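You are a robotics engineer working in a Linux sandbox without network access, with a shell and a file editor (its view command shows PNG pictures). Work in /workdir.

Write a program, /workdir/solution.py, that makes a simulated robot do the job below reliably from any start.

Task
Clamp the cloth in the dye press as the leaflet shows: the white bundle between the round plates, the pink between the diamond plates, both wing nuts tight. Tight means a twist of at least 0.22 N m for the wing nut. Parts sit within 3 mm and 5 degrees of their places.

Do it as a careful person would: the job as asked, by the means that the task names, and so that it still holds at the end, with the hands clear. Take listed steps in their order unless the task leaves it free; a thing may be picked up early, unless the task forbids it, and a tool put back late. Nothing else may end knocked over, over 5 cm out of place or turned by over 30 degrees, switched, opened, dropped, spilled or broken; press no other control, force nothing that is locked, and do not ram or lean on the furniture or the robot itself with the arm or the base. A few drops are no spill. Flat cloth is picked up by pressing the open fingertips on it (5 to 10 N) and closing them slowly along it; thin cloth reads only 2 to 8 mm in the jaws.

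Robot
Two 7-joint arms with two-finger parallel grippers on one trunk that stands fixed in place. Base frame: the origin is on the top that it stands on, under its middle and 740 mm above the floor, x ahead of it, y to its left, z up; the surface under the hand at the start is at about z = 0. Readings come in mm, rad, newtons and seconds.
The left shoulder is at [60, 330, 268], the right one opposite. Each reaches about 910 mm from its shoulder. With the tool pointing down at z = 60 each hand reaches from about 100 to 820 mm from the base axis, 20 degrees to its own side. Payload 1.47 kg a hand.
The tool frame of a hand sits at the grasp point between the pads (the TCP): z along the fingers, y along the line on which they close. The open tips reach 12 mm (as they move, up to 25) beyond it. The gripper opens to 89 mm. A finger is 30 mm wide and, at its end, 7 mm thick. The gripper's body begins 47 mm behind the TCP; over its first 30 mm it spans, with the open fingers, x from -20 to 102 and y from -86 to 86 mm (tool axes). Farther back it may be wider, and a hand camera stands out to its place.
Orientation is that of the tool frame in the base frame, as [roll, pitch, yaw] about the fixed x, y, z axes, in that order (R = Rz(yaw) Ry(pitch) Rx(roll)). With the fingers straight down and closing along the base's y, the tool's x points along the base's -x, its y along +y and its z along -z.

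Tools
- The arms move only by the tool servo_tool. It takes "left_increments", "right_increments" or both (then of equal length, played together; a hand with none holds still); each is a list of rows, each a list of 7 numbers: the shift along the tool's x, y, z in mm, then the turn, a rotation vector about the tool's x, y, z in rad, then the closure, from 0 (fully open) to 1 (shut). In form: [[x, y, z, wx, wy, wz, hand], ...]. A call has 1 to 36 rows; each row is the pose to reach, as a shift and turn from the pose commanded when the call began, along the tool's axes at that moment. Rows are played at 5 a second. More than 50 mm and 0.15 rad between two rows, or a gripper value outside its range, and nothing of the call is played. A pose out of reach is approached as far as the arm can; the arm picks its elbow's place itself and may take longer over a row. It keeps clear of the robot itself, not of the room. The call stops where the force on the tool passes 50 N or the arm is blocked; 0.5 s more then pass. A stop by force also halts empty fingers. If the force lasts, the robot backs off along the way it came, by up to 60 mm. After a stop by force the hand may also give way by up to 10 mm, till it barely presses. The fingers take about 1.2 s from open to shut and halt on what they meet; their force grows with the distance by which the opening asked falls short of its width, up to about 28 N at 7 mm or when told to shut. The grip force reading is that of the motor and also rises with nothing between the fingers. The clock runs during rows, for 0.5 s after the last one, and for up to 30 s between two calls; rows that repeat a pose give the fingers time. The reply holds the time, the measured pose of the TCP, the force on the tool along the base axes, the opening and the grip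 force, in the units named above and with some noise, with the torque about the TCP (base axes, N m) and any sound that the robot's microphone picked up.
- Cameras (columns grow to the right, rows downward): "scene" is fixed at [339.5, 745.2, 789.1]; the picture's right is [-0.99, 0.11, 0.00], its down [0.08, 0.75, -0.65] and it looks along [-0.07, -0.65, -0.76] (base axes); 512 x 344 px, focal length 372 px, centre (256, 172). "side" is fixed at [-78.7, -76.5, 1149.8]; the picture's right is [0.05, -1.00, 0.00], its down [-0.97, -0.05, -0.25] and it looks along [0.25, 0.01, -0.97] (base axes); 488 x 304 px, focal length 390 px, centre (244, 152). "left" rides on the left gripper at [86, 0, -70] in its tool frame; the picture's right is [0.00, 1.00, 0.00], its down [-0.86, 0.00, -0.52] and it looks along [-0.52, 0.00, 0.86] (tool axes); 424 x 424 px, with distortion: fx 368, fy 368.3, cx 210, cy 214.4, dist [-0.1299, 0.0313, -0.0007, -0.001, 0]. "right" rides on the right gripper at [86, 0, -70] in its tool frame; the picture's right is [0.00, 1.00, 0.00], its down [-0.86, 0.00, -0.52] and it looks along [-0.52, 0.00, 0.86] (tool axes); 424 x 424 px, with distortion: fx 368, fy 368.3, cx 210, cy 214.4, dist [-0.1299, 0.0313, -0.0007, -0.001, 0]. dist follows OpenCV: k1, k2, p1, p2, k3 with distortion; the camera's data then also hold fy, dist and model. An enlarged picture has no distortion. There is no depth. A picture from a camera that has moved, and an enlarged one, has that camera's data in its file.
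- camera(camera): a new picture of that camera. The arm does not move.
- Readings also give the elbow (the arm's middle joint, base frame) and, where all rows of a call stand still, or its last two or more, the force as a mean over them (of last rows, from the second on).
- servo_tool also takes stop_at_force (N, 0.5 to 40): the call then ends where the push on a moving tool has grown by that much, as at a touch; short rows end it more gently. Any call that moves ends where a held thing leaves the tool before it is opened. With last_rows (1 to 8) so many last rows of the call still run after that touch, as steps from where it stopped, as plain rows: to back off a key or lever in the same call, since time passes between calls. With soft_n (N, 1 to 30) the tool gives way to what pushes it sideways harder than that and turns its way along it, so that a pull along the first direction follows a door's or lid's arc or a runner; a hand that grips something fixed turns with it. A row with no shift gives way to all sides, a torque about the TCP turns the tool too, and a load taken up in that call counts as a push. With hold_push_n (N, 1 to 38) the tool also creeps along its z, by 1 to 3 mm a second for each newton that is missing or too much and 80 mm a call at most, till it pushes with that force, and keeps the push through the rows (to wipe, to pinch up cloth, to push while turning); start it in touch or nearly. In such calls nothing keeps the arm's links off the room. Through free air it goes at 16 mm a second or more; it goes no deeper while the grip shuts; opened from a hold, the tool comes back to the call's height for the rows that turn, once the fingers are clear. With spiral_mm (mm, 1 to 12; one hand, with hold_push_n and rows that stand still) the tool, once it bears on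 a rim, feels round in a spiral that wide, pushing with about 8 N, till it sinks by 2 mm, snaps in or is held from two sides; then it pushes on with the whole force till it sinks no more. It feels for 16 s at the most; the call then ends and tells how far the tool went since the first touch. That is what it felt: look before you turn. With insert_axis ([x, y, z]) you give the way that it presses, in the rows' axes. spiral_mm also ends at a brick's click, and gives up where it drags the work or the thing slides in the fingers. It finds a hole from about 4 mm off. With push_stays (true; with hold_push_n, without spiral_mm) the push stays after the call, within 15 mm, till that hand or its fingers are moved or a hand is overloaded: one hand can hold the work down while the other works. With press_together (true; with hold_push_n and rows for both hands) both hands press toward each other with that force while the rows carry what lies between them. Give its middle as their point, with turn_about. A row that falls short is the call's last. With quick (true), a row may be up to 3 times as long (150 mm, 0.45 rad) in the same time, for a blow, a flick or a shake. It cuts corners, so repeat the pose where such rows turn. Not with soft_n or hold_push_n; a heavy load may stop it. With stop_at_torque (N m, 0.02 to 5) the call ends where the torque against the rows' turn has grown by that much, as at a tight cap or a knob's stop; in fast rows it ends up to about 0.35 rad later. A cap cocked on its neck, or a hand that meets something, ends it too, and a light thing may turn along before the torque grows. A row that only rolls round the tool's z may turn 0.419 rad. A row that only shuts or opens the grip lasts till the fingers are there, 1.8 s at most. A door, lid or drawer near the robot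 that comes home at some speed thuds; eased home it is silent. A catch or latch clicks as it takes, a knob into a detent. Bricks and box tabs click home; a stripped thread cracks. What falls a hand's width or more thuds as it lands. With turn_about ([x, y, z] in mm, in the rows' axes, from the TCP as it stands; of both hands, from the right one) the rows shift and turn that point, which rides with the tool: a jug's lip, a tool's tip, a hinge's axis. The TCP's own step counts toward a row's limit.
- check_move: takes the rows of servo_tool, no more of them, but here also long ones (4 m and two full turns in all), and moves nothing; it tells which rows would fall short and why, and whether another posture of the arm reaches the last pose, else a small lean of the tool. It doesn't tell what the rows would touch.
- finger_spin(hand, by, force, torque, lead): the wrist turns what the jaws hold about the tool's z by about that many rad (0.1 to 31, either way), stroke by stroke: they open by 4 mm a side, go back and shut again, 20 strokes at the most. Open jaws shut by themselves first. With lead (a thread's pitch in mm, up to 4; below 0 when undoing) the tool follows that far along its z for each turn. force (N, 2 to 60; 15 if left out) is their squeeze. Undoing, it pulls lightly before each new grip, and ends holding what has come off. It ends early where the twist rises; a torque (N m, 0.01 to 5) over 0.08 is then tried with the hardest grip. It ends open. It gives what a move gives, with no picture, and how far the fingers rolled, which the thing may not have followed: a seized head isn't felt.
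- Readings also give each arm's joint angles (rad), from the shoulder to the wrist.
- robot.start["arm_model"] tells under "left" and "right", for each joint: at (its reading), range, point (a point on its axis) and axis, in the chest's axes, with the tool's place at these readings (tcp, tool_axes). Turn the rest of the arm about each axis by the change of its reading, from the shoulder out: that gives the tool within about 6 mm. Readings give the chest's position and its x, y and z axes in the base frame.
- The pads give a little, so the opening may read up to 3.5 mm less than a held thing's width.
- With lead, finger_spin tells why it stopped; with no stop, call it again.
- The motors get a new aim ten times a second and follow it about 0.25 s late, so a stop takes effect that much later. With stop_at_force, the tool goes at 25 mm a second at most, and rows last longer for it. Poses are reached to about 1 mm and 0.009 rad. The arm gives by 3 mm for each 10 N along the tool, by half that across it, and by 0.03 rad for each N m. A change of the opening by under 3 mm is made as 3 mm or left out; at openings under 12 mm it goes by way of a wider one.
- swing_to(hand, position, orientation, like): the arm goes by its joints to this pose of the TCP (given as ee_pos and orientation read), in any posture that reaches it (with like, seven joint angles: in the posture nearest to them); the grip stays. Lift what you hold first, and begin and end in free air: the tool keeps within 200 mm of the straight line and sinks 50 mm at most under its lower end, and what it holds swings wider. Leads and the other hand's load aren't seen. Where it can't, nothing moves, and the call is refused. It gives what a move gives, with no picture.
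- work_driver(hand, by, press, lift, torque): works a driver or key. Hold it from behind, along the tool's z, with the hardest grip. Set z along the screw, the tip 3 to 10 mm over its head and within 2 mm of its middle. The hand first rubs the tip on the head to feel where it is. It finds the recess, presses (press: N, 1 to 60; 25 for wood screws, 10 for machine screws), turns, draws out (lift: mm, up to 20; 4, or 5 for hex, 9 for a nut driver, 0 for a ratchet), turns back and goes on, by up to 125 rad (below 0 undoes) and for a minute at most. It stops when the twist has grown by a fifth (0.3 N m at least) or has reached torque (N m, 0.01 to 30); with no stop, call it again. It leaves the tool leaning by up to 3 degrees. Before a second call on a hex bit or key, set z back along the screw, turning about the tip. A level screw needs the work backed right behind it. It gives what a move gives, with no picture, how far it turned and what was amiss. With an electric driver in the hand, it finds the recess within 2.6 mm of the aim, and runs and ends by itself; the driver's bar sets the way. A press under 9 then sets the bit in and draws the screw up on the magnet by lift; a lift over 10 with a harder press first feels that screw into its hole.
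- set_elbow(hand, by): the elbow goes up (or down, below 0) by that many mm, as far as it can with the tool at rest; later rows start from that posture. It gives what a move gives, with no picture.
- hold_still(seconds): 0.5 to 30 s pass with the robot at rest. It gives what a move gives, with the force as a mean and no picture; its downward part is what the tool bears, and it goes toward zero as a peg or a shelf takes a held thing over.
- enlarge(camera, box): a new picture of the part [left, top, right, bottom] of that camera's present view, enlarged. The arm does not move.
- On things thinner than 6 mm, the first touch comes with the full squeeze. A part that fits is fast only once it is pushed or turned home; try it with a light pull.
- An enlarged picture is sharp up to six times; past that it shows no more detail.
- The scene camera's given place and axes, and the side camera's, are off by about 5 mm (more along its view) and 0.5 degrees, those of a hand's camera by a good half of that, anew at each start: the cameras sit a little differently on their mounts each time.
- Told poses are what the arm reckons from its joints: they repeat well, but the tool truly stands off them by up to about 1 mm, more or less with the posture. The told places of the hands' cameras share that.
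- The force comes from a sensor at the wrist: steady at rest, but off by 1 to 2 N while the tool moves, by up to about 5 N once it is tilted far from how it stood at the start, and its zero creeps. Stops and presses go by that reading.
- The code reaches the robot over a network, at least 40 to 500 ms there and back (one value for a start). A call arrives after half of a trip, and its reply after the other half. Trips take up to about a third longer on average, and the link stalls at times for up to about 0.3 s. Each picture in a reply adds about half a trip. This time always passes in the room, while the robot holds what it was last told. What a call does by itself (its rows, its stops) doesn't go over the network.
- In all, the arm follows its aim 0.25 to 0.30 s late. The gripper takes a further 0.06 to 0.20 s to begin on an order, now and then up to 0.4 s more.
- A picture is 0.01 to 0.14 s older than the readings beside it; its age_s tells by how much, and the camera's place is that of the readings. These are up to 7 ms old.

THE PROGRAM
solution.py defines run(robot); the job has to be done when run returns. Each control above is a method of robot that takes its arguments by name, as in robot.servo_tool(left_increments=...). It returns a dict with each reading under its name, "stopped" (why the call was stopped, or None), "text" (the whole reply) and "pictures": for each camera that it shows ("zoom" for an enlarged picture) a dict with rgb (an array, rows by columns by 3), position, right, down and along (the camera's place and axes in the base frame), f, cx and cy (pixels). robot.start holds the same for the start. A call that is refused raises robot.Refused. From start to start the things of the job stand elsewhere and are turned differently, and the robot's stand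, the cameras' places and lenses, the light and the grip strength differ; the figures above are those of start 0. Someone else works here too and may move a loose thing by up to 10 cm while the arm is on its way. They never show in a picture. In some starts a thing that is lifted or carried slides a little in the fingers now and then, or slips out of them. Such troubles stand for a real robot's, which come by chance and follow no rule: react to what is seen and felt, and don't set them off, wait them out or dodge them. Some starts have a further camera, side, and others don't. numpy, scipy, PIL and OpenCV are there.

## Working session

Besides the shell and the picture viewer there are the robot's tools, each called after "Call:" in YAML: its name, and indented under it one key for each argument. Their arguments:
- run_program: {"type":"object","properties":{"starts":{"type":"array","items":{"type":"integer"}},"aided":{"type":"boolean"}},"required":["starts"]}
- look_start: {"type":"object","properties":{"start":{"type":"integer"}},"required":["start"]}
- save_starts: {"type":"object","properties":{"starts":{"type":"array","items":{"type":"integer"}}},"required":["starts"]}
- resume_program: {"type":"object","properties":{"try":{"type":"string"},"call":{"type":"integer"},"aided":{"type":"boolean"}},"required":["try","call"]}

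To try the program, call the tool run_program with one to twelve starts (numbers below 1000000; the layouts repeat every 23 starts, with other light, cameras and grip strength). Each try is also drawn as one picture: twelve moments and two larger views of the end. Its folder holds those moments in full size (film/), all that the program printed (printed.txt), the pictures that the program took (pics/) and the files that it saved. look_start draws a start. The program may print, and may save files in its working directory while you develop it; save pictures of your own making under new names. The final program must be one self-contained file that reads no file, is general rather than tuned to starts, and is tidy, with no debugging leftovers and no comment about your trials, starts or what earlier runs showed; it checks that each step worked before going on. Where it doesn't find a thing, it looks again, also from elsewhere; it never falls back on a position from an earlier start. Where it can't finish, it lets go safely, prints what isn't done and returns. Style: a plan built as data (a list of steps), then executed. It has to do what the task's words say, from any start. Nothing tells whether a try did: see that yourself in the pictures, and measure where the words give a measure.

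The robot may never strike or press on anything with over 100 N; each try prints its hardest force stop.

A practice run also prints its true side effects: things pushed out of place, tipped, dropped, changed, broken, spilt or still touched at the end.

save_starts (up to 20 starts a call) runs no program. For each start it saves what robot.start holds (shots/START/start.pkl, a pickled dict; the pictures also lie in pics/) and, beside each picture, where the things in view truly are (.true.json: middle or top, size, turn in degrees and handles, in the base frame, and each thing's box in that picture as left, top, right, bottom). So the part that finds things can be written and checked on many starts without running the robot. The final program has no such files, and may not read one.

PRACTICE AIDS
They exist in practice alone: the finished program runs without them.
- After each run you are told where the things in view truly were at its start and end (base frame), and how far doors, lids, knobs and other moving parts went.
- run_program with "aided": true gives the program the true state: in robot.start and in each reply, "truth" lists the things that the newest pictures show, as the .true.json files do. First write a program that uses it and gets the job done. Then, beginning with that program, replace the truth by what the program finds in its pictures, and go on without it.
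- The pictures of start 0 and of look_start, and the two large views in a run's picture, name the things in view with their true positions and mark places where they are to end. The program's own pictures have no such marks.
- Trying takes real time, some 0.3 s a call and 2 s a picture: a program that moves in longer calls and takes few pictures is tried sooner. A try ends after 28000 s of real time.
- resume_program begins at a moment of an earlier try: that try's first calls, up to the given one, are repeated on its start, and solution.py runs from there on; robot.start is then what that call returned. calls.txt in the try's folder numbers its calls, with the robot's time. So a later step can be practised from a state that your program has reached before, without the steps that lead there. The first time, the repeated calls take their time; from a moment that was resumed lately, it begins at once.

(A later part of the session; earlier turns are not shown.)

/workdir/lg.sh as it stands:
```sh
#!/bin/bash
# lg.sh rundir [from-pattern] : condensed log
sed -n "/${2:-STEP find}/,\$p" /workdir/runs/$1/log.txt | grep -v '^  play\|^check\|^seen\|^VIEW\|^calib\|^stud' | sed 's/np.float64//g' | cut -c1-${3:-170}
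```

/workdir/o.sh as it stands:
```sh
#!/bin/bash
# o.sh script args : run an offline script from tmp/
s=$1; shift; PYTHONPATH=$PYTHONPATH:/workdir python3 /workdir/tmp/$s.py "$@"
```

```bash
cd /workdir && for s in 92 99; do echo == $s; ./lg.sh 034_start$s "STEP put on the first" 200 | grep -v "TORQUE\|INPLACE\|hunt " | head -75; done
```

```text
== 92
STEP put on the first wing nut 0 706.4 53 04:03:02
PICK left wing nut [345.  73.  10.] Grip(yaw=(3.4214144185831716), tilt=0.0, ahead=0.0, by=1, rise=0.0, tip_back=0.0)
recognise wing nut [345.12  73.65   0.  ] [0.43 0.27 0.  ] 12.3 0.84 0.94
gripped 15.8 15.6 26.0 [-0.2 -0.1  0. ]
INHAND wing nut [ 0.35 -0.22 26.18] change [-0.   -0.22  0.08] [-0.     0.    -0.003] 0.89 [0.91 1.  ]
LOWER put on the first wing nut left 0.12 entry -7.88
PRESS left 180.22 -34.69 -2.43 136.03
STEP put on the second wing nut 0 751.4 55 04:04:10
PICK left wing nut [233.  89.   8.] Grip(yaw=(2.3607249122971434), tilt=0.0, ahead=(0.0), by=0, rise=0.0, tip_back=0.0)
PICK left wing nut [233.  88.   8.] Grip(yaw=(2.367529340000017), tilt=0.0, ahead=(0.0), by=0, rise=0.0, tip_back=0.0)
recognise wing nut [227.51  93.69  13.61] [ 0.26 -0.22  0.  ] 45.1 0.45 0.75
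PICK left wing nut [233.  88.   8.] Grip(yaw=(2.3574414433234603), tilt=0.0, ahead=(0.0), by=0, rise=0.0, tip_back=0.0)
PICK left wing nut [233.  88.   8.] Grip(yaw=(2.373585785355369), tilt=0.0, ahead=(0.0), by=0, rise=0.0, tip_back=0.0)
recognise wing nut [227.62  93.81  13.61] [0.64 0.17 0.  ] 44.5 0.47 0.76
PICK left wing nut [233.  87.   8.] Grip(yaw=(2.3576277286089287), tilt=0.0, ahead=(0.0), by=0, rise=0.0, tip_back=0.0)
PICK left wing nut [233.  88.   8.] Grip(yaw=(2.3702677454906187), tilt=0.0, ahead=(0.0), by=0, rise=0.0, tip_back=0.0)
recognise wing nut [227.41  93.75  13.61] [0.16 0.03 0.  ] 45.4 0.49 0.75
PICK left wing nut [233.  88.   8.] Grip(yaw=(2.3612726708289213), tilt=0.0, ahead=(0.0), by=0, rise=0.0, tip_back=0.0)
PICK left wing nut [233.  88.   8.] Grip(yaw=(2.357314863439784), tilt=0.0, ahead=(0.0), by=0, rise=0.0, tip_back=0.0)
recognise wing nut [227.42  93.92  13.61] [-0.02  0.4   0.  ] 45.3 0.47 0.75
PICK left wing nut [233.  88.   8.] Grip(yaw=(2.347154902757677), tilt=0.0, ahead=(0.0), by=0, rise=0.0, tip_back=0.0)
PICK left wing nut [233.  88.   8.] Grip(yaw=(2.3787253428330786), tilt=0.0, ahead=(0.0), by=0, rise=0.0, tip_back=0.0)
recognise wing nut [227.5   93.88  13.61] [0.34 0.52 0.  ] 45.3 0.45 0.75
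PICK left wing nut [233.  88.   8.] Grip(yaw=(2.3557231545671105), tilt=0.0, ahead=(0.0), by=0, rise=0.0, tip_back=0.0)
recognise wing nut [226.18  95.16   7.78] [-0.14  0.2   0.  ] 45.1 0.85 0.98
gripped 38.3 38.6 26.2 [ 0.1 -0.3  0.2]
SETDOWN [303.03  78.25  25.68   2.62   0.  ]
PICK right wing nut [300.  80.   8.] Grip(yaw=(-0.5284655558452355), tilt=0.95, ahead=0.0, by=0, rise=0.0, tip_back=1.37)
recognise wing nut [294.49  86.08   7.96] [ 0.22 -0.2   0.  ] 60.1 0.81 0.92
gripped 38.0 37.9 26.3 [ 0.5 -0.8  3.5]
SETDOWN [ 354.98 -111.35   28.62    3.67   -0.42]
TROUBLE the wing nut could not be taken
STEP put on the second wing nut 1 1102.9 97 04:11:17
PRESS right 180.01 -34.8 -2.2 136.21
STEP put on the second wing nut 0 1107.7 97 04:11:23
PICK right wing nut [ 342. -119.   10.] Grip(yaw=(-1.3608680066050411), tilt=0.0, ahead=0.0, by=1, rise=0.0, tip_back=0.0)
recognise wing nut [ 343.66 -118.69    0.  ] [-0.04 -0.05  0.  ] 98.8 0.85 0.95
gripped 15.8 15.6 26.2 [0.1 0.3 0.3]
INHAND wing nut [ 0.05 -0.13 27.75] change [-0.   -0.13  1.35] [0.    0.    0.112] 0.75 [0.89 0.99]
LOWER put on the second wing nut left -0.15 entry -8.15
PRESS right 180.18 -34.83 -2.4 135.61
STEP run the first wing nut down 0 1150.4 99 04:12:30
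PRESS right 180.09 -34.84 -2.42 135.62
STEP run the second wing nut down 0 1263.3 100 04:17:48
PRESS right 180.13 -34.78 -2.12 135.25
STEP tighten the first wing nut 0 1427.7 102 04:26:00
PRESS right 179.73 -34.97 -2.33 135.89
STEP tighten the second wing nut 0 1499.1 103 04:30:04
PRESS right 180.01 -35.14 -2.15 135.66
STEP leave the press where it stood 0 1530.1 104 04:31:07
STEP move the hands clear 0 1530.1 104 04:31:07
== 99
STEP put on the first wing nut 0 688.5 59 04:02:21
PICK left wing nut [312. 123.  10.] Grip(yaw=(3.3786828438586225), tilt=0.0, ahead=0.0, by=1, rise=0.0, tip_back=0.0)
recognise wing nut [312.05 123.2    0.  ] [ 0.09 -0.1   0.  ] 13.3 0.84 0.91
gripped 16.0 15.6 28.1 [0.3 0.  0.2]
INHAND wing nut [ 1.18 -0.04 26.29] change [-0.   -0.07  0.1 ] [0.    0.    0.005] 0.93 [0.95 0.51]
LOWER put on the first wing nut left 0.21 entry -7.79
PRESS left 230.06 111.33 96.24 135.88
STEP put on the second wing nut 0 726.9 61 04:03:15
PICK left wing nut [312. 123.  10.] Grip(yaw=(3.370613618435149), tilt=0.0, ahead=0.0, by=1, rise=0.0, tip_back=0.0)
recognise wing nut [311.96 123.3    0.  ] [0. 0. 0.] 13.1 0.0 0.0
PICK left wing nut [300. 284.   8.] Grip(yaw=(0.16671415828236766), tilt=0.95, ahead=0.0, by=0, rise=0.0, tip_back=1.37)
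UNTWIST left [ 2.058 -1.312 -1.571  1.785 -0.529  2.091 -2.077]
UNTWISTED [ 0.    -0.677  0.     2.19  -0.002  1.63  -0.002] None
PICK left wing nut [299. 284.   8.] Grip(yaw=(0.1632254679232408), tilt=0.6442036732051033, ahead=0.0, by=0, rise=0.0, tip_back=0.6442036732051033)
PICK left wing nut [299. 284.   8.] Grip(yaw=(0.1635245672152834), tilt=0.95, ahead=0.0, by=0, rise=0.0, tip_back=1.37)
PICK left wing nut [299. 284.   8.] Grip(yaw=(0.15670737161975237), tilt=0.6442036732051033, ahead=0.0, by=0, rise=0.0, tip_back=0.6442036732051033)
PICK left wing nut [299. 284.   8.] Grip(yaw=(0.16188265376747657), tilt=0.95, ahead=0.0, by=0, rise=0.0, tip_back=1.37)
PICK left wing nut [299. 284.   8.] Grip(yaw=(0.15470340514712821), tilt=0.6442036732051033, ahead=0.0, by=0, rise=0.0, tip_back=0.6442036732051033)
PICK left wing nut [299. 284.   8.] Grip(yaw=(0.16564055686043347), tilt=0.95, ahead=0.0, by=0, rise=0.0, tip_back=1.37)
PICK left wing nut [299. 284.   8.] Grip(yaw=(0.15011586499385077), tilt=0.6442036732051033, ahead=0.0, by=0, rise=0.0, tip_back=0.6442036732051033)
PICK left wing nut [299. 284.   8.] Grip(yaw=(0.1618853997959729), tilt=0.95, ahead=0.0, by=0, rise=0.0, tip_back=1.37)
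PICK left wing nut [299. 284.   8.] Grip(yaw=(0.1529060647271467), tilt=0.6442036732051033, ahead=0.0, by=0, rise=0.0, tip_back=0.6442036732051033)
PICK left wing nut [299. 284.   8.] Grip(yaw=(0.16831460811831142), tilt=0.95, ahead=0.0, by=0, rise=0.0, tip_back=1.37)
TROUBLE the wing nut could not be taken
STEP put on the second wing nut 1 825.9 80 04:05:24
PRESS left 230.03 111.49 95.97 135.73
STEP put on the second wing nut 0 831.2 80 04:05:31
PICK left wing nut [299. 284.   8.] Grip(yaw=(0.14714805933001204), tilt=0.6442036732051033, ahead=0.0, by=0, rise=0.0, tip_back=0.6442036732051033)
PICK left wing nut [299. 284.   8.] Grip(yaw=(0.16827106280431187), tilt=0.95, ahead=0.0, by=0, rise=0.0, tip_back=1.37)
PICK left wing nut [299. 284.   8.] Grip(yaw=(0.15621975395005613), tilt=0.6442036732051033, ahead=0.0, by=0, rise=0.0, tip_back=0.6442036732051033)
PICK left wing nut [299. 284.   8.] Grip(yaw=(0.16664956050792074), tilt=0.95, ahead=0.0, by=0, rise=0.0, tip_back=1.37)
PICK left wing nut [299. 284.   8.] Grip(yaw=(0.15660700181374398), tilt=0.6442036732051033, ahead=0.0, by=0, rise=0.0, tip_back=0.6442036732051033)
PICK left wing nut [299. 284.   8.] Grip(yaw=(0.16679537956062535), tilt=0.95, ahead=0.0, by=0, rise=0.0, tip_back=1.37)
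PICK left wing nut [299. 284.   8.] Grip(yaw=(0.1534688593617962), tilt=0.6442036732051033, ahead=0.0, by=0, rise=0.0, tip_back=0.6442036732051033)
PICK left wing nut [300. 284.   8.] Grip(yaw=(0.16232121049447074), tilt=0.95, ahead=0.0, by=0, rise=0.0, tip_back=1.37)
recognise wing nut [289.51 282.44   7.78] [-0.07 -0.01  0.  ] 99.6 0.73 0.91
gripped 38.4 38.6 27.5 [-0.4  2.9  2.6]
SETDOWN [374.98 131.35  28.62   2.62  -0.42]
PICK left wing nut [362. 139.  10.] Grip(yaw=(1.0458807902830816), tilt=0.0, ahead=0.0, by=1, rise=0.0, tip_back=0.0)
recognise wing nut [363.74 138.26   0.  ] [ 0.05 -0.23  0.  ] 60.1 0.81 0.9
gripped 16.0 15.6 27.9 [ 0.2 -0.2  0.8]
INHAND wing nut [ 0.14 -0.08 26.78] change [-0.   -0.08  0.08] [0.   0.   0.01] 0.73 [0.29 0.33]
LOWER put on the second wing nut left 0.12 entry -7.88
PRESS left 230.39 111.49 96.14 135.67
STEP run the first wing nut down 0 934.2 93 04:08:03
PRESS left 230.44 111.49 96.13 135.66
STEP run the second wing nut down 0 1043.5 94 04:12:05
PRESS left 229.57 111.64 96.13 135.61
STEP tighten the first wing nut 0 1203.8 96 04:19:33
PRESS left 229.83 111.46 96.19 135.43
STEP tighten the second wing nut 0 1271.9 97 04:23:10
PRESS left 229.59 111.61 95.67 135.36
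STEP leave the press where it stood 0 1301.4 98 04:24:16
PRESS left 225.17 165.18 94.21 134.53
UNCONFIRMED
PRESS left 225.73 164.85 94.95 135.31
STEP move the hands clear 0 1331.3 100 04:25:24
```

```bash
cd /workdir && cat src/a_head.py
```

```text
"""Clamp two cloth bundles in the dye press, in the order of the leaflet.

Lengths are in mm, angles in rad. A part's pose is a 4x4 matrix with its origin in the middle of the
part's underside and x along its length. A hand's pose is [x, y, z, yaw, tilt]: yaw is the heading of
its camera, and tilt turns it about the line on which the jaws close, lifting the camera's side.
"""
from contextlib import suppress
from dataclasses import dataclass
from functools import lru_cache
from itertools import islice, product

import cv2
import numpy as np
from scipy import ndimage
from scipy.optimize import least_squares
from scipy.spatial.transform import Rotation

PI = np.pi

# The press and its surroundings
BASE_TOP = 11.0
STUD_TOP = 118.0
STUD_OFFSET = 68.0
THREAD_START = 110.0
THREAD_PITCH = 1.25
NUT_SEAT = 103.0
SNUG_TORQUE = 0.14
TIGHT_TORQUE = 0.33     # 0.22 N m, and a margin for friction and the sensor
MAT_SQUARE = 50.0
LEAFLET_SIZE = (193.0, 420.0, 265.0)
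CLUTTER_HEIGHT = 86.0

# The robot
SHOULDERS = {"left": np.array([60.0, 330.0, 268.0]), "right": np.array([60.0, -330.0, 268.0])}
POST_TOP = 108.0
CAMERA_PLACE = (86.0, 0.0, -70.0)
FULL_GAP = 88.9
PAD_HALF_WIDTH = 15.5
TRAVEL_HEIGHT = 168.0


class Trouble(Exception):
    """A move or a check went wrong; the step may be tried again."""


# ---------------------------------------------------------------------------------------- geometry

def shift(x=0.0, y=0.0, z=0.0):
    matrix = np.eye(4)
    matrix[:3, 3] = x, y, z
    return matrix


def turn(axis, angle):
    i, j = {"x": (1, 2), "y": (2, 0), "z": (0, 1)}[axis]
    matrix = np.eye(4)
    matrix[i, i] = matrix[j, j] = np.cos(angle)
    matrix[j, i], matrix[i, j] = np.sin(angle), -np.sin(angle)
    return matrix


def flat_pose(x, y, yaw, z=0.0):
    return shift(x, y, z) @ turn("z", yaw)


def apply(matrix, points):
    return np.asarray(points, float) @ matrix[:3, :3].T + matrix[:3, 3]


def heading(matrix):
    return np.arctan2(matrix[1, 0], matrix[0, 0])


def wrap(value, period=2 * PI):
    return (value + period / 2) % period - period / 2


def distance(a, b):
    """Distance between two points as seen from above."""
    return float(np.hypot(a[0] - b[0], a[1] - b[1]))


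def hand_frame(pose):
    return flat_pose(pose[0], pose[1], pose[3], pose[2]) @ turn("y", PI + pose[4])


def hand_pose(frame):
    return np.array([*frame[:3, 3], np.arctan2(-frame[0, 1], frame[1, 1]), np.arctan2(frame[2, 0], -frame[2, 2])])


def moved(pose, ahead=0.0, left=0.0, up=0.0, yaw=0.0):
    """A hand's pose shifted along and across its heading and upward, and turned."""
    c, s = np.cos(pose[3]), np.sin(pose[3])
    return pose + np.array([ahead * c - left * s, ahead * s + left * c, up, yaw, 0.0])


def at_height(pose, z):
    return moved(pose, up=z - pose[2])


def backed_off(pose, by):
    """A hand's pose drawn back along its fingers."""
    return moved(pose, ahead=by * np.sin(pose[4]), up=by * np.cos(pose[4]))


def tip_reach(gap):
    """How far the fingertips reach beyond the TCP at this opening."""
    return float(np.sqrt(54.7 ** 2 - (gap / 2 - 9.3) ** 2) - 29.6)


def box_points(xs, ys, zs, spacing=1000.0):
    axes = [np.linspace(low, high, int(np.ceil(abs(high - low) / spacing)) + 1) for low, high in (xs, ys, zs)]
    return np.stack(np.meshgrid(*axes), -1).reshape(-1, 3)


def finger_boxes(gap, side):
    tip, inner = tip_reach(gap), side * gap / 2
    return [((-16, 16), (inner, inner + side * 8), (tip - 42, tip)),
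            ((-14, 14), (inner, inner + side * 16), (tip - 56, tip - 9))]


def finger_points(gap, side):
    return np.vstack([box_points(*box) for box in finger_boxes(gap, side)])


def arc(radius, start=0.0, end=360.0, x=0.0, y=0.0):
    angles = np.radians(np.linspace(start, end, int(abs(end - start) / 12) + 2))
    return np.c_[x + radius * np.cos(angles), y + radius * np.sin(angles)]


def both_halves(half):
    return np.vstack([half, -half])


def rounded_rectangle(length, width, radius):
    x, y = length / 2 - radius, width / 2 - radius
    return both_halves(np.vstack([arc(radius, -90, 0, x, -y), arc(radius, 0, 90, x, y)]))


class Shape:
    """A solid made of prisms, each given as (outlines, bottom, top, pose)."""

    def __init__(self, spacing, *prisms):
        self.faces, walls, points, tangents = [], [], [], []
        for outlines, bottom, top, pose in prisms:
            lower, upper = ([apply(pose, np.c_[o, np.full(len(o), z)]) for o in outlines] for z in (bottom, top))
            self.faces += [lower, upper]
            walls += [np.stack([a, np.roll(a, -1, 0), np.roll(b, -1, 0), b], 1) for a, b in zip(lower, upper)]
            for loop in lower + upper:
                sides = np.roll(loop, -1, 0) - loop
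                lengths = np.linalg.norm(sides, axis=1)
                ends = np.cumsum(lengths)
                along = np.arange(spacing / 2, ends[-1], spacing)
                side = np.searchsorted(ends, along)
                tangents.append(sides[side] / lengths[side, None])
                points.append(loop[side] + tangents[-1] * (along - ends[side] + lengths[side])[:, None])
        self.walls, self.points, self.tangents = np.vstack(walls), np.vstack(points), np.vstack(tangents)

    def silhouette(self, project, size):
        """The pixels that the solid covers; project takes its points to pixels."""
        def fixed_point(points):
            pixels = np.clip(project(points.reshape(-1, 3)), -4000, 4000)
            return np.round(pixels * 16).astype(np.int32).reshape(*points.shape[:-1], 2)

        mask = np.zeros(size, np.uint8)
        for face in self.faces:
            cv2.fillPoly(mask, [fixed_point(loop) for loop in face], 1, shift=4)
        for wall in fixed_point(self.walls):
            cv2.fillConvexPoly(mask, wall, 1, shift=4)
        return mask


def slab(spacing, height, *outlines):
    return Shape(spacing, (outlines, 0.0, height, np.eye(4)))


# ------------------------------------------------------------------------------------------- parts

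@dataclass(frozen=True, eq=False)
class Kind:
    name: str
    colour: str
    shape: Shape
    length: float
    width: float
    height: float
    holes: int
    pivot: float = 0.0      # height at which a small part is held to stand it up from its side


STUD_HOLES = arc(4.75, x=STUD_OFFSET), arc(4.75, x=-STUD_OFFSET)
PLATE_END = arc(12, -90, 90, STUD_OFFSET)
ROUND_OUTLINE = both_halves(np.vstack([PLATE_END, arc(26, 27.5, 152.5)]))
DIAMOND_OUTLINE = both_halves(np.vstack([PLATE_END, [(17, 12), (0, 27), (-17, 12)]]))
WING = np.array([(7, 3), (14, 5.5), (19.3, 12.6), (18, 19), (16.5, 20), (12.4, 20), (10.6, 19), (6.5, 11.8)])
NUT_SHAPE = Shape(0.8, ((arc(7.8), arc(4.1)), 0, 12, np.eye(4)), ((WING, WING * [-1, 1]), -2, 2, turn("x", PI / 2)))
BUNDLE_SHAPE = Shape(2, ((rounded_rectangle(87.3, 54.2, 1.5),), 0.6, 16.6, np.eye(4)))
BASE_SHAPE = Shape(3, ((rounded_rectangle(190, 80, 10),), BASE_TOP - 0.5, BASE_TOP, np.eye(4)))

BASE = Kind("dye press base", "any", BASE_SHAPE, 190, 80, BASE_TOP, 0)
STUD = Kind("stud", "any", slab(3, STUD_TOP, arc(4.5)), 9, 9, STUD_TOP, 0)
ROUND = Kind("round plate", "orange", slab(1.5, 9, ROUND_OUTLINE, *STUD_HOLES), 158, 52, 9, 2)
DIAMOND = Kind("diamond plate", "green", slab(1.5, 9, DIAMOND_OUTLINE, *STUD_HOLES), 158, 54, 9, 2)
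WHITE = Kind("white bundle", "grey", BUNDLE_SHAPE, 88, 54, 18, 0)
PINK = Kind("pink bundle", "pink", BUNDLE_SHAPE, 88, 54, 18, 0)
BAR = Kind("clamp bar", "brown", slab(1.5, 12, rounded_rectangle(170, 32, 6), *STUD_HOLES), 170, 32, 12, 2)
WASHER = Kind("washer", "black", slab(0.8, 8, arc(11.9), arc(4.4)), 24, 24, 8, 1, pivot=4.0)
NUT = Kind("wing nut", "brass", NUT_SHAPE, 39, 16, 20, 1, pivot=13.5)


ON_ITS_SIDE, ON_ITS_WINGS = PI / 2, 2.215      # how far a small part's axis is from upright when it has toppled


def toppled(kind, pitch=ON_ITS_SIDE, roll=0.0):
    """The pose of a small part that lies on the mat with its pivot above the origin."""
    pose = turn("x", pitch) @ turn("z", roll) @ shift(z=-kind.pivot)
    return shift(z=-apply(pose, kind.shape.points)[:, 2].min()) @ pose


@dataclass(eq=False)
class Thing:
    kind: Kind
    pose: np.ndarray
    score: float = 1.0

    @property
    def middle(self):
        return apply(self.pose, [0, 0, self.kind.height / 2])

    @property
    def points(self):
        return apply(self.pose, self.kind.shape.points)

    @property
    def upright(self):
        return self.pose[2, 2] > 0.998

    @property
    def pitch(self):
        return float(np.arccos(np.clip(self.pose[2, 2], -1, 1)))

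    @property
    def on_mat(self):
        """Whether it lies on the mat in one of the usual ways."""
        return self.points[:, 2].min() < 2 and (self.upright or self.kind.pivot > 0 and self.pitch > ON_ITS_SIDE - 0.01)

    def settled(self):
        """How it is likely to lie once it is let go on the mat."""
        pose = turn("z", heading(self.pose))
        if self.kind.pivot and self.pitch > 1.3:
            pitch = ON_ITS_WINGS if self.kind is NUT and self.pitch > 2 else ON_ITS_SIDE
            pose = turn("z", np.arctan2(self.pose[0, 2], -self.pose[1, 2])) @ toppled(self.kind, pitch)
        return Thing(self.kind, shift(*(self.middle - Thing(self.kind, pose).middle)[:2]) @ pose)
```

```bash
cd /workdir && sed -n 1,330p src/b_vision.py
```

```text
# ------------------------------------------------------------------------------------------ seeing

def sample(image, pixels, outside=0.0):
    """Interpolated values of an image at an (n, m, 2) array of pixels."""
    return cv2.remap(image, pixels.astype(np.float32), None, cv2.INTER_LINEAR,
                     borderMode=cv2.BORDER_CONSTANT, borderValue=outside)


def disc(radius):
    size = 2 * int(round(radius)) + 1
    return cv2.getStructuringElement(cv2.MORPH_ELLIPSE, (size, size))


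def camera_frame(picture):
    frame = shift(*picture["position"])
    axes = np.column_stack([picture["right"], picture["down"], picture["along"]])
    frame[:3, :3] = Rotation.from_matrix(axes).as_matrix()
    return frame


def nudged(pose, change, axes=np.eye(3)):
    """A pose shifted by change[:3] and turned about its origin by change[3:], along the given axes."""
    result = pose.copy()
    result[:3, :3] = Rotation.from_rotvec(axes @ change[3:6]).as_matrix() @ pose[:3, :3]
    result[:3, 3] += axes @ change[:3]
    return result


class Camera:
    """Where a camera sits on its carrier, and how the blue mat looks to it."""

    def __init__(self, mount):
        self.told_mount = self.mount = mount
        self.mat_colours = []
        self.grid_sightings = []

    def mat_colour(self, tones):
        blue = (tones[..., 1] - tones[..., 0] > 0.22) & (tones[..., 1] > 0.05) & (tones[..., 2] > 4.0)
        if blue.mean() > 0.2:
            self.mat_colours.append(np.median(tones[blue], axis=0))
            return np.r_[np.median(self.mat_colours, axis=0)[:2], self.mat_colours[-1][2]]
        return np.median(self.mat_colours or [(-0.27, 0.19, 4.8)], axis=0)

    def calibrate(self, view):
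        """Refine the mount so that the mat's lines make one square grid in all views so far."""
        pixels = view.grid_pixels()
        if len(pixels) < 300:
            return
        self.grid_sightings.append((view.carrier, view.rays(pixels[::len(pixels) // 500 + 1])))
        if len(self.grid_sightings) < 3:
            return

        def mount(x):
            return nudged(self.told_mount, x[:6] * [1, 1, 1, 0.002, 0.002, 0.002])

        def on_mat(x):
            points = [hit_plane(carrier @ mount(x), rays, 0.0) for carrier, rays in self.grid_sightings]
            return apply(flat_pose(x[6], x[7], x[8] * 0.002), np.vstack(points))[:, :2]

        def misfit(x):
            off = wrap(on_mat(x), MAT_SQUARE)
            return np.r_[np.where(abs(off[:, 0]) < abs(off[:, 1]), off[:, 0], off[:, 1]), 0.05 * x[:6]]

        x = np.zeros(9)
        x[6:8] = -np.angle(np.exp(2j * PI * on_mat(x) / MAT_SQUARE).mean(0)) * MAT_SQUARE / (2 * PI)
        for scale in (3.0, 0.5):
            x = least_squares(misfit, x, loss="cauchy", f_scale=scale, max_nfev=40).x
        log('calib', len(self.grid_sightings), np.round(x, 2), np.median(abs(misfit(x))))  #D
        if np.median(abs(misfit(x))) < 0.8:
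            self.mount = mount(x)


def hit_plane(frame, rays, z):
    directions = rays @ frame[:3, :3].T
    return frame[:3, 3] + directions * ((z - frame[2, 3]) / np.minimum(directions[:, 2:], -1e-3))


def sort_colours(red, blue, light):
    """Masks of the colours that matter, from the logarithms of red and blue over green, and of brightness."""
    warm = red - blue
    mat = (warm < -0.25) & (red > -0.55) & (red < -0.08) & (blue > 0.04) & (light > -1.15)
    reddish = (warm > 0.14) & (red > 0.04) & (blue < -0.05)
    masks = {
        "mat": mat,
        "any": ~mat & (light > -0.7),
        "grey": (abs(red) < 0.16) & (abs(blue) < 0.16) & (abs(warm) < 0.25) & (light > -1.0),
        "orange": reddish & ((light > -0.3) | (blue < -1.25 * red)),
        "brown": reddish & (light < 0.15) & (blue > -1.25 * red),
        "green": (red < -0.06) & (blue < -0.08),
        "pink": (red > 0.16) & (blue > -0.2 * red),
        "brass": (blue < -0.16) & (red > -0.15) & (red < -0.75 * blue),
        "black": (light < -0.15) & ~mat & (abs(red) < 0.22) & (blue > -0.2),
    }
    patches, count = ndimage.label(masks["brass"] | masks["grey"] & (light > -0.3))
    glaring = ndimage.mean(masks["brass"], patches, np.arange(count + 1)) > 0.15
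    masks["brass"] |= glaring[patches]
    return {name: mask.astype(np.uint8) for name, mask in masks.items()}


class View:
    """A picture, the camera's place when it was taken, and its pixels sorted by colour."""

    def __init__(self, picture, camera, carrier=np.eye(4), gap=None):
        self.camera, self.carrier = camera, carrier
        self.focal = np.array([picture["f"], picture.get("fy", picture["f"])], float)
        self.centre = np.array([picture["cx"], picture["cy"]], float) - 0.5
        self.lens = np.array(picture.get("dist", np.zeros(5)), float)
        self.rgb = cv2.GaussianBlur(np.asarray(picture["rgb"], np.float32), (0, 0), 0.8)
        self.size = self.rgb.shape[:2]
        self.hidden = np.zeros(self.size, np.uint8)
        logs = np.log(self.rgb + 8)
        tones = np.dstack([logs[..., 0] - logs[..., 1], logs[..., 2] - logs[..., 1], logs.mean(2)])
        grey = camera.mat_colour(tones) + [0.3, -0.23, 0.0]
        red, blue, light = np.moveaxis(tones - grey, 2, 0).astype(np.float32)
        self.warmth = red - blue
        self.colours = sort_colours(red, blue, light)
        if gap is not None:
            for side in (-1, 1):
                self.hide(cv2.dilate(self.hull(apply(carrier, finger_points(gap, side))), disc(3)))

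    @property
    def frame(self):
        return self.carrier @ self.camera.mount

    def hide(self, mask):
        self.hidden = self.hidden | mask
        self.colours = {name: colour & (1 - mask) for name, colour in self.colours.items()}

    def project(self, points):
        frame = self.frame
        local = (np.asarray(points, float) - frame[:3, 3]) @ frame[:3, :3]
        x, y = np.moveaxis(local[..., :2] / np.maximum(local[..., 2:], 1.0), -1, 0)
        k1, k2, p1, p2, _ = self.lens
        r2 = np.minimum(x * x + y * y, 1.5)
        scale = 1 + k1 * r2 + k2 * r2 * r2 + 2 * p1 * np.clip(y, -1, 1) + 2 * p2 * np.clip(x, -1, 1)
        return np.stack([x * scale + p2 * r2, y * scale + p1 * r2], -1) * self.focal + self.centre

    def rays(self, pixels):
        plain = ((np.asarray(pixels, float) - self.centre) / self.focal).reshape(-1, 1, 2)
        plain = cv2.undistortPoints(plain, np.eye(3), self.lens).reshape(-1, 2)
        return np.c_[plain, np.ones(len(plain))]

    def pixels_per_mm(self, point):
        return self.focal[0] / max((point - self.frame[:3, 3]) @ self.frame[:3, 2], 1.0)

    def shows(self, points):
        return sample(self.hidden, self.project(points)[None], outside=1)[0] == 0

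    def hull(self, points):
        corners = cv2.convexHull(np.clip(np.round(self.project(points)), -4000, 4000).astype(np.int32))
        return cv2.fillConvexPoly(np.zeros(self.size, np.uint8), corners, 1)

    def silhouette(self, shape, pose, scale=1):
        size = self.size[0] * scale, self.size[1] * scale
        return shape.silhouette(lambda points: self.project(apply(pose, points)) * scale, size)

    def grid_pixels(self):
        """Points along the middle of the mat's pale lines."""
        image = np.log(self.rgb[..., :2].mean(2) + 4)
        gx, gy, xx, xy, yy = (ndimage.gaussian_filter(image, 1.3, order=order, truncate=6)
                              for order in ((0, 1), (1, 0), (0, 2), (1, 1), (2, 0)))
        across = (xx + yy) / 2 - np.hypot((xx - yy) / 2, xy)
        angle = 0.5 * np.arctan2(2 * xy, xx - yy) + PI / 2
        offset = -(gx * np.cos(angle) + gy * np.sin(angle)) / np.minimum(across, -1e-9)
        mat = cv2.erode(cv2.morphologyEx(self.colours["mat"], cv2.MORPH_CLOSE, disc(2)), disc(5))
        ridge = (mat > 0) & (across < -0.008) & (abs(offset) < 0.55) & (abs(xx + yy - across) < -0.3 * across)
        rows, columns = np.nonzero(ridge)
        return np.c_[columns + (offset * np.cos(angle))[ridge], rows + (offset * np.sin(angle))[ridge]]


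def find_edges(view, kind, pose, reach):
    """Match a part's outline to the picture's edges, up to reach pixels away.

    Gives the outline's visible points, their outward normals, the matched pixels and the edges' strengths.
    """
    shape = kind.shape
    pixels = view.project(apply(pose, shape.points))
    along = view.project(apply(pose, shape.points + 0.1 * shape.tangents)) - pixels
    normals = along[:, ::-1] * [1, -1] / np.maximum(np.linalg.norm(along, axis=1, keepdims=True), 1e-9)
    ahead, behind = sample(view.silhouette(shape, pose, 2), 2 * np.stack([pixels + normals, pixels - normals]))
    keep = (ahead != behind) & view.shows(apply(pose, shape.points))
    keep &= np.all((pixels > 4) & (pixels < np.array(view.size[::-1]) - 5), axis=1)
    normals = np.where((ahead > behind)[:, None], -normals, normals)[keep]
    if not keep.any():
        return shape.points[keep], normals, pixels[keep], np.zeros(0)
    steps = np.arange(-reach - 2, reach + 3)
    lines = pixels[keep, None] + steps[:, None] * normals[:, None]
    rgb = sample(view.rgb, lines)
    own = sample(view.colours[kind.colour].astype(np.float32), lines)
    covered = sample(view.hidden, lines, outside=1)
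    contrast = np.linalg.norm(rgb[:, 3:-1] - rgb[:, 1:-3], axis=2)
    strength = contrast / (contrast + 15) * own[:, :-4] * (1 - 0.7 * own[:, 4:]) * (1 - covered[:, 4:])
    best = np.argmax(strength * (1 - 0.3 * (steps[2:-2] / reach) ** 2), axis=1)
    index = np.arange(len(best))
    before, peak, after = (contrast[index, np.clip(best + k, 0, 2 * reach)] for k in (-1, 0, 1))
    fraction = np.clip(0.5 * (after - before) / np.maximum(2 * peak - before - after, 1e-3), -1, 1)
    found = pixels[keep] + (best - reach + fraction)[:, None] * normals
    return shape.points[keep], normals, found, strength[index, best]


ON_A_PLANE = (20, 20, 0, 0, 0, 0.5)


def fit(views, kind, start, freedom=ON_A_PLANE, search=6.0, axes=np.eye(3)):
    """Fit a part's pose to pictures; freedom is how far it may shift along and turn about the axes.

    Gives the pose and the share of the visible outline that lies on edges.
    """
    freedom = np.array(freedom, float)
    x, support = np.zeros(6), 0.0

    def pose_at(y):
        return nudged(start, y * freedom, axes)

    def offsets(y, matches):
        pose = pose_at(y)
        return np.concatenate([((view.project(apply(pose, points)) - found) * normals).sum(1)
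                               for view, (points, normals, found, _) in zip(views, matches)])

    widest = search * max(view.pixels_per_mm(start[:3, 3]) for view in views)
    for share in (1.0, 0.7, 0.4, 0.2, 0.0, 0.0):
        reach = int(np.clip(widest * share, 3, 60))
        matches = [find_edges(view, kind, pose_at(x), reach) for view in views]
        strength = np.concatenate([match[3] for match in matches])
        if (strength > 0.08).sum() < 12:
            return pose_at(x), 0.0
        for _ in range(3):
            errors = offsets(x, matches)
            slopes = np.column_stack([(offsets(x + 1e-3 * step, matches) - errors) / 1e-3 for step in np.eye(6)])
            weights = strength * (strength > 0.08) / (1 + (errors / (0.3 * reach)) ** 2)
            weights *= 150 / weights.sum()
            x -= np.linalg.solve(slopes.T * weights @ slopes + np.eye(6), slopes.T * weights @ errors + x)
        support = np.mean((abs(offsets(x, matches)) < 1.8) & (strength > 0.08))
    return pose_at(x), float(support)


def likeness(view, kind, pose):
    """How well a part's colour fills its outline and stops there (up to 1), and the share of mat round it."""
    inside = view.silhouette(kind.shape, pose)
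    width = np.clip(3 * view.pixels_per_mm(pose[:3, 3]), 3, 12)
    ring = (cv2.dilate(inside, disc(width + 1)) > cv2.dilate(inside, disc(1))) & (view.hidden == 0)
    core = (cv2.erode(inside, disc(1)) > 0) & (view.hidden == 0)
    if core.sum() < 8 or ring.sum() < 8:
        return 0.0, 0.0
    own = view.colours[kind.colour]
    return float(own[core].mean() - own[ring].mean()), float(view.colours["mat"][ring].mean())


class Chart:
    """A raster over the table."""

    def __init__(self, cell, low=(-140, -840), high=(760, 840)):
        self.cell, self.low = cell, np.array(low, float)
        self.xy = np.stack(np.meshgrid(*(np.arange(a, b, cell, dtype=float) for a, b in zip(low, high))), -1)
        self.size = self.xy.shape[:2]

    def pixels(self, points):
        return (points[..., :2] - self.low) / self.cell

    def points(self, z):
        return np.dstack([self.xy, np.full(self.size, z)])

    def footprint(self, shape, pose):
        return shape.silhouette(lambda points: self.pixels(apply(pose, points)), self.size)

    def cells(self, points):
        columns, rows = np.moveaxis(np.round(self.pixels(points)).astype(int), -1, 0)
        return np.clip(rows, 0, self.size[0] - 1), np.clip(columns, 0, self.size[1] - 1)

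    def read(self, raster, points):
        return raster[self.cells(points)]


def footprint_matches(view, mask, height, kernels, least):
    """Places where the mask, seen from above, best matches one of the kernels, each with that kernel's index."""
    rows, columns = np.nonzero(mask[::3, ::3])
    if len(rows) < 4:
        return []
    spread = np.clip(hit_plane(view.frame, view.rays(3 * np.c_[columns, rows]), height)[:, :2], (-140, -840), (720, 840))
    margin = 1.5 * len(kernels[0])
    chart = Chart(3, spread.min(0) - margin, spread.max(0) + margin)
    above = sample(mask + np.float32(0.4) * view.hidden, view.project(chart.points(height)), outside=0.4)
    scores = np.array([cv2.filter2D(above, -1, kernel.astype(np.float32)) for kernel in kernels])
    best = scores.max(axis=0)
    peaks = sorted(np.argwhere((best > least) & (best == cv2.dilate(best, disc(7)))), key=lambda p: -best[tuple(p)])
    return [(np.r_[chart.xy[row, column], height], scores[:, row, column].argmax()) for row, column in peaks[:6]]


def large_part_guesses(view, kind, mask):
    radius = 3 * int(kind.length / 6 + 7)
    stencil = Chart(3, (-radius, -radius), (radius + 1, radius + 1))
    yaws, kernels = np.arange(0, PI, PI / 24), []
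    for yaw in yaws:
        inside = stencil.footprint(kind.shape, turn("z", yaw))
        core, ring = cv2.erode(inside, disc(1)), cv2.dilate(inside, disc(3)) - inside
        kernels.append(core / core.sum() - ring / ring.sum())
    for place, index in footprint_matches(view, mask, kind.height, kernels, 0.52):
        yield [flat_pose(*place[:2], yaws[index])]


def small_part_guesses(view, kind, mask):
    """For each spot of about the right size, the likeliest ways in which a small part may stand or lie."""
    yaws = np.arange(0, 2 * PI, PI / 9)
    if kind is NUT:
        families = [(np.eye(4), yaws[:9]), (toppled(kind, ON_ITS_WINGS), yaws)]
        families += [(toppled(kind, roll=roll), yaws) for roll in (0.0, -0.32, 0.32)]
    else:
        families = [(np.eye(4), yaws[:1]), (toppled(kind), yaws[:9])]
    away = np.linalg.norm(Chart(3, (-30, -30), (31, 31)).xy, axis=2)
    core, ring = away < 11, (away > kind.length / 2 + 4) & (away < kind.length / 2 + 11)

    def centroid(pixels):
        rows, columns = np.nonzero(pixels)
        return hit_plane(view.frame, view.rays([columns.mean(), rows.mean()]), 8.0)[0] if len(rows) else place

    for place, _ in footprint_matches(view, mask, 8.0, [core / core.sum() - ring / ring.sum()], 0.3):
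        spot = mask & view.hull(place + np.pad(arc(kind.length / 2 + 6), ((0, 0), (0, 1))))
        middle = centroid(spot)

        def centred(pose):
            pose = shift(*middle[:2]) @ pose
            return shift(*(middle - centroid(view.silhouette(kind.shape, pose)))) @ pose

        def overlap(pose):
            drawn = view.silhouette(kind.shape, pose)
            return np.count_nonzero(drawn & spot) / np.count_nonzero(drawn | spot)

        if spot.sum() > 20:
            yield [max((centred(turn("z", yaw) @ rest) for yaw in turns), key=overlap) for rest, turns in families]
```

```bash
cd /workdir && sed -n 330,375p src/b_vision.py; d=$(ls -d runs/034_start99*); grep -n "VIEW\|seen wing\|PICK" $d/log.txt | sed -n '/\[299. 284/,$p' | head -14 | cut -c1-170; d=$(ls -d runs/034_start92*); grep -n "VIEW\|seen wing\|PICK\|recognise\|hunt\|review" $d/log.txt | sed -n '/PICK left wing nut \[233.  89/,$p' | head -32 | cut -c1-170; cat tmp/m2.py; cat off.py | head -40
```

```text
def detect(view, kind, ignore=0):
    """The things of one kind that lie on the mat in this view, outside the pixels to ignore."""
    mask = view.colours[kind.colour] & (1 - ignore)
    things = []
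    for guesses in (small_part_guesses if kind.pivot else large_part_guesses)(view, kind, mask):
        tried = []
        for guess in guesses:
            pose, support = fit([view], kind, guess, search=3.0 if kind.pivot else 7.0)
            filled, on_mat = likeness(view, kind, pose)
            seen = view.shows(apply(pose, kind.shape.points)).mean()
            if on_mat > 0.25 and seen > (0.9 if kind.pivot else 0.7):
                unlikely = kind is WASHER and pose[2, 2] < 0.7
                tried.append(Thing(kind, pose, (filled + support) / 2 - 0.3 * (1 - seen) - 0.07 * unlikely))
        things += sorted(tried, key=lambda thing: -thing.score)[:1]
    return [thing for thing in things if thing.score > 0.68]


class Hunt:
    """The search of several views for a part that may lie in any way, among things already known."""
    CELL = 2.5

    def __init__(self, views, kind, known):
        self.views, self.kind, self.clues = views, kind, []
        self.studs = [thing.middle for thing in known if thing.kind is STUD]
        for view in views:
            own = view.colours[kind.colour] > 0
            covered, explained = view.hidden > 0, np.zeros(view.size, bool)
            for thing in sorted(known, key=lambda thing: thing.middle[2]):
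                inside = view.silhouette(thing.kind.shape, thing.pose)
                alike = own[inside > 0].sum() > 0.3 * inside.sum()
                explained[(cv2.dilate(inside, disc(3)) if alike else inside) > 0] = alike
                covered |= (inside > 0) & (thing.middle[2] > 22)
            self.clues.append((own & ~explained, own & explained, covered & ~own))

    def agreement(self, pose):
        """How well the part, at this pose, accounts for the pixels of its colour that nothing else explains."""
        matched = total = 0.0
        for view, (new, shared, covered) in zip(self.views, self.clues):
            inside = view.silhouette(self.kind.shape, pose)
            near = cv2.dilate(inside, disc(10)) > inside
            inside = inside > 0
            matched += new[inside].sum() + 0.5 * shared[inside].sum()
            total += inside.sum() - 0.3 * shared[inside].sum() - 0.8 * covered[inside].sum() + new[near].sum()
        return matched / max(total, 1.0)
769:PICK left wing nut [299. 284.   8.] Grip(yaw=np.float64(0.1632254679232408), tilt=0.6442036732051033, ahead=0.0, by=0, rise=0.0, tip_back=0.6442036732051033)
772:VIEW 79 left 786.9
773:seen wing nut [299.5 284.3   7.8] 99.4 False 0.94
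776:PICK left wing nut [299. 284.   8.] Grip(yaw=np.float64(0.1635245672152834), tilt=0.95, ahead=0.0, by=0, rise=0.0, tip_back=1.37)
779:VIEW 80 left 790.7
780:seen wing nut [298.8 284.4   7.6] 99.0 False 0.92
784:PICK left wing nut [299. 284.   8.] Grip(yaw=np.float64(0.15670737161975237), tilt=0.6442036732051033, ahead=0.0, by=0, rise=0.0, tip_back=0.6442036732051033)
787:VIEW 81 left 795.9
788:seen wing nut [299.3 284.3   7.8] 99.3 False 0.95
791:PICK left wing nut [299. 284.   8.] Grip(yaw=np.float64(0.16188265376747657), tilt=0.95, ahead=0.0, by=0, rise=0.0, tip_back=1.37)
794:VIEW 82 left 799.5
795:seen wing nut [298.8 284.2   7.6] 98.9 False 0.92
799:PICK left wing nut [299. 284.   8.] Grip(yaw=np.float64(0.15470340514712821), tilt=0.6442036732051033, ahead=0.0, by=0, rise=0.0, tip_back=0.6442036732051033)
802:VIEW 83 left 804.8
710:PICK left wing nut [233.  89.   8.] Grip(yaw=np.float64(2.3607249122971434), tilt=0.0, ahead=np.float64(0.0), by=0, rise=0.0, tip_back=0.0)
713:VIEW 71 left 757.1
714:seen wing nut [232.9  88.1   7.6] 45.6 False 0.97
723:PICK left wing nut [233.  88.   8.] Grip(yaw=np.float64(2.367529340000017), tilt=0.0, ahead=np.float64(0.0), by=0, rise=0.0, tip_back=0.0)
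726:VIEW 72 left 773.5
727:seen wing nut [232.9  88.3   7.6] 45.1 False 0.96
729:VIEW 73 left 776.6
730:recognise wing nut [227.51  93.69  13.61] [ 0.26 -0.22  0.  ] 45.1 0.45 0.75
733:VIEW 74 left 784.3
736:VIEW 75 left 790.5
739:VIEW 76 left 796.4
742:VIEW 77 left 802.4
743:  hunt wing nut [233.3  87.6   7.8] [90.  0. 45.] 0.89 True
744:  hunt wing nut [233.3  87.7   7.8] [90.  0. 45.] 0.89 True
745:  hunt wing nut [233.3  87.7   7.8] [90.  0. 45.] 0.89 True
746:  hunt wing nut [233.3  87.6   7.8] [90.  0. 45.] 0.89 True
749:PICK left wing nut [233.  88.   8.] Grip(yaw=np.float64(2.3574414433234603), tilt=0.0, ahead=np.float64(0.0), by=0, rise=0.0, tip_back=0.0)
752:VIEW 78 left 812.4
753:seen wing nut [232.9  88.2   7.6] 46.0 False 0.95
762:PICK left wing nut [233.  88.   8.] Grip(yaw=np.float64(2.373585785355369), tilt=0.0, ahead=np.float64(0.0), by=0, rise=0.0, tip_back=0.0)
765:VIEW 79 left 829.9
766:seen wing nut [232.7  88.    7.6] 45.4 False 0.96
768:VIEW 80 left 833.2
769:recognise wing nut [227.62  93.81  13.61] [0.64 0.17 0.  ] 44.5 0.47 0.76
772:VIEW 81 left 841.7
775:VIEW 82 left 847.8
778:VIEW 83 left 853.7
781:VIEW 84 left 859.7
782:  hunt wing nut [233.3  87.5   7.8] [90.  0. 45.] 0.86 True
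783:  hunt wing nut [233.3  87.5   7.8] [90.  0. 45.] 0.86 True
784:  hunt wing nut [233.3  87.5   7.8] [90.  0. 45.] 0.86 True
785:  hunt wing nut [233.3  87.5   7.8] [90.  0. 45.] 0.86 True
from off import *
import sys
ims=[]
for a in sys.argv[3:]:
    r,s,n=map(int,a.split(','))
    im=cv2.resize(raw((r,s),n)['pic']['rgb'][...,::-1],(424,424)); cv2.putText(im,a,(5,15),0,0.5,(0,255,255)); ims.append(im)
c=int(sys.argv[2])
while len(ims)%c: ims.append(0*ims[0])
cv2.imwrite('/workdir/my/'+sys.argv[1],np.vstack([np.hstack(ims[i:i+c]) for i in range(0,len(ims),c)]))
import sys,os,pickle,cv2,numpy as np,glob
os.makedirs('/workdir/tmp',exist_ok=True); os.chdir('/workdir/tmp'); sys.path.insert(0,'/workdir')
import solution as S
from solution import *
S.log=lambda *a:print(*a)
def rundir(run): return glob.glob('/workdir/runs/%03d_start%s'%(run if isinstance(run,tuple) else (run,'*')))[0]
def raw(run,n): 
    d=pickle.load(open('%s/v%03d.pkl'%(rundir(run),n),'rb'))
    d['pic']['rgb']=cv2.imdecode(np.frombuffer(d['pic']['rgb'],np.uint8),1); return d
def load(run,n,cam=None):
    d=raw(run,n)
    if cam is None:
        cam=Camera(d['told']); cam.mount=d['mount']; cam.mat_colours=d['mat']
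    v=View(d['pic'],cam,d['frame'],d['gap']); v.n=n; v.d=d
    return v
COL=dict(mat=(120,60,0),grey=(255,255,255),orange=(0,140,255),brown=(20,50,110),green=(0,200,0),pink=(200,100,255),brass=(0,230,230),black=(90,90,90))
def masks(v):
    im=np.zeros(v.size+(3,),np.uint8)
    for k,c in COL.items(): im[v.colours[k]>0]=c
    return np.hstack([v.d['pic']['rgb'][...,::-1],im])
class Fake:
    class Refused(Exception): pass
    def __init__(s,start): s.start=pickle.load(open('/workdir/shots/%d/start.pkl'%start,'rb'))
    def check_move(s,**k): return dict(text='ok')
def state(run,clock=None):
    fs=sorted(glob.glob(rundir(run)+'/state_*.z'),key=lambda f:float(f.split('_')[-1][:-2]))
    f=fs[-1] if clock is None else rundir(run)+'/state_%s.z'%clock
    return S.restore(Fake(run[1]%23),open(f,'rb').read())
def show(relief,pts=(),box=(-100,500,-450,450),name='r.png',k=6):
    im=cv2.applyColorMap((np.sqrt(relief.heights)*14).clip(0,255).astype(np.uint8),cv2.COLORMAP_VIRIDIS)
    im=cv2.resize(im,None,fx=k,fy=k,interpolation=cv2.INTER_NEAREST)
    for p in pts: cv2.circle(im,tuple(np.round((relief.chart.pixels(np.array(p))+.5)*k).astype(int).tolist()),1,(0,0,255),-1)
    a=(relief.chart.pixels(np.array([box[0],box[2]]))*k).astype(int); b=(relief.chart.pixels(np.array([box[1],box[3]]))*k).astype(int)
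    im=im[a[1]:b[1],a[0]:b[0]].transpose(1,0,2)[::-1,::-1]
    if name: cv2.imwrite('/workdir/my/'+name,im)
    return im
```

```bash
cd /workdir && sed -n 375,440p src/b_vision.py; ./o.sh m2 n1.png 3 34,99,79 34,99,80 34,92,71 34,92,72 34,92,73 34,92,80
```

```text
        return matched / max(total, 1.0)

    def likelihood(self, points):
        """For each point, how much it looks like a piece of the part from all sides."""
        possible, evidence = 1.0, 0.0
        for view, (new, shared, covered) in zip(self.views, self.clues):
            pixels = view.project(points)
            allowed, seen = (cv2.dilate(np.float32(image), disc(1)) for image in (new | shared | covered, new + 0.4 * shared))
            possible *= 0.3 + 0.7 * sample(allowed, pixels, outside=1.0)
            evidence += sample(seen, pixels)
        return possible * evidence / len(self.views)

    def guesses(self, place, floor):
        """Likely poses near a place, by a random search; floor gives the height of what is known at any point."""
        chart = Chart(self.CELL, place[:2] - 190, place[:2] + 190)
        ground = floor(chart.xy) - 2
        field = np.dstack([self.likelihood(chart.points(z)) * (z >= ground) for z in np.arange(0, 150, self.CELL)])
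        field = np.pad(field.transpose(1, 0, 2), 1)
        origin = np.r_[chart.low, 0] - self.CELL
        half = np.array([self.kind.length, self.kind.width, self.kind.height]) / 2
        edge = self.kind.shape.points[::len(self.kind.shape.points) // 70] - [0, 0, half[2]]
        probes = np.vstack([edge * (1 - 1 / half), edge * (1 + 6 / half)])
        weights = np.repeat([1.0, -0.6], len(edge))
        random = np.random.default_rng(0)

        def scores(values, middles, turns):
            points = middles[:, None] + np.einsum("nij,pj->npi", turns.as_matrix(), probes)
            cells = np.clip(np.round((points - origin) / self.CELL).astype(int), 0, np.array(field.shape) - 1)
            return values[tuple(np.moveaxis(cells, 2, 0))] @ weights

        coarse, fine = (ndimage.gaussian_filter(field, sigma) for sigma in (1.2, 0.5))
        labels, count = ndimage.label(coarse > 0.55 * coarse.max())
        sizes = ndimage.sum(coarse ** 2, labels, np.arange(1, count + 1))
        for label in np.repeat(np.argsort(-sizes)[:3] + 1, 3):
            middles = origin + self.CELL * random.choice(np.argwhere(labels == label), 3000)
            angles = random.uniform(-PI, PI, (3000, 3))
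            angles[:, :2] *= random.uniform(0, 1, (3000, 2)) ** 3
            turns = Rotation.from_euler("xyz", angles)
            for spread in np.geomspace(7.0, 0.5, 14):
                best = np.repeat(np.argsort(-scores(coarse if spread > 2 else fine, middles, turns))[:40], 20)
                steps = spread * random.normal(size=(800, 6)) * random.uniform(size=(800, 1))
                middles = middles[best] + steps[:, :3]
                turns = turns[best] * Rotation.from_rotvec(steps[:, 3:] / half[[1, 0, 0]])
            best = int(np.argmax(scores(fine, middles, turns)))
            pose = shift(*middles[best])
            pose[:3, :3] = turns[best].as_matrix()
            yield pose @ turn("x", PI * (pose[2, 2] < 0 and self.kind is not NUT)) @ shift(z=-half[2])

    def refined(self, poses, freedom, search=3.0):
        poses = poses + [fit(self.views, self.kind, pose, freedom, search)[0] for pose in poses]
        return [Thing(self.kind, pose, self.agreement(pose)) for pose in poses]

    def could_lie(self, thing, floor):
        """Whether a part may be like this: on the mat only where that is free, high up only on the press."""
        if thing.on_mat:
            return np.mean(floor(thing.points) == BASE_TOP) < 0.3
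        return thing.points[:, 2].min() < 25 or any(distance(thing.middle, stud) < 90 for stud in self.studs)

    def find(self, place, floor):
        """The part, or None. It is taken to lie plainly on the mat unless another pose fits clearly better."""
        things = self.refined([thing.pose for view in self.views for thing in detect(view, self.kind)], ON_A_PLANE)
        if all(thing.score < 0.8 or not self.could_lie(thing, floor) for thing in things):
            things += self.refined(list(self.guesses(place, floor)), (3, 3, 3, 0.1, 0.1, 0.1))
            unrolled = [shift(*thing.middle) @ turn("z", heading(thing.pose)) @ turn("y", -np.arcsin(thing.pose[2, 0]))
                        @ shift(z=-self.kind.height / 2) for thing in sorted(things, key=lambda thing: -thing.score)[:12:2]]
            things += self.refined(unrolled, (10, 10, 10, 0.1, 0.1, 0.1), 8.0)
```

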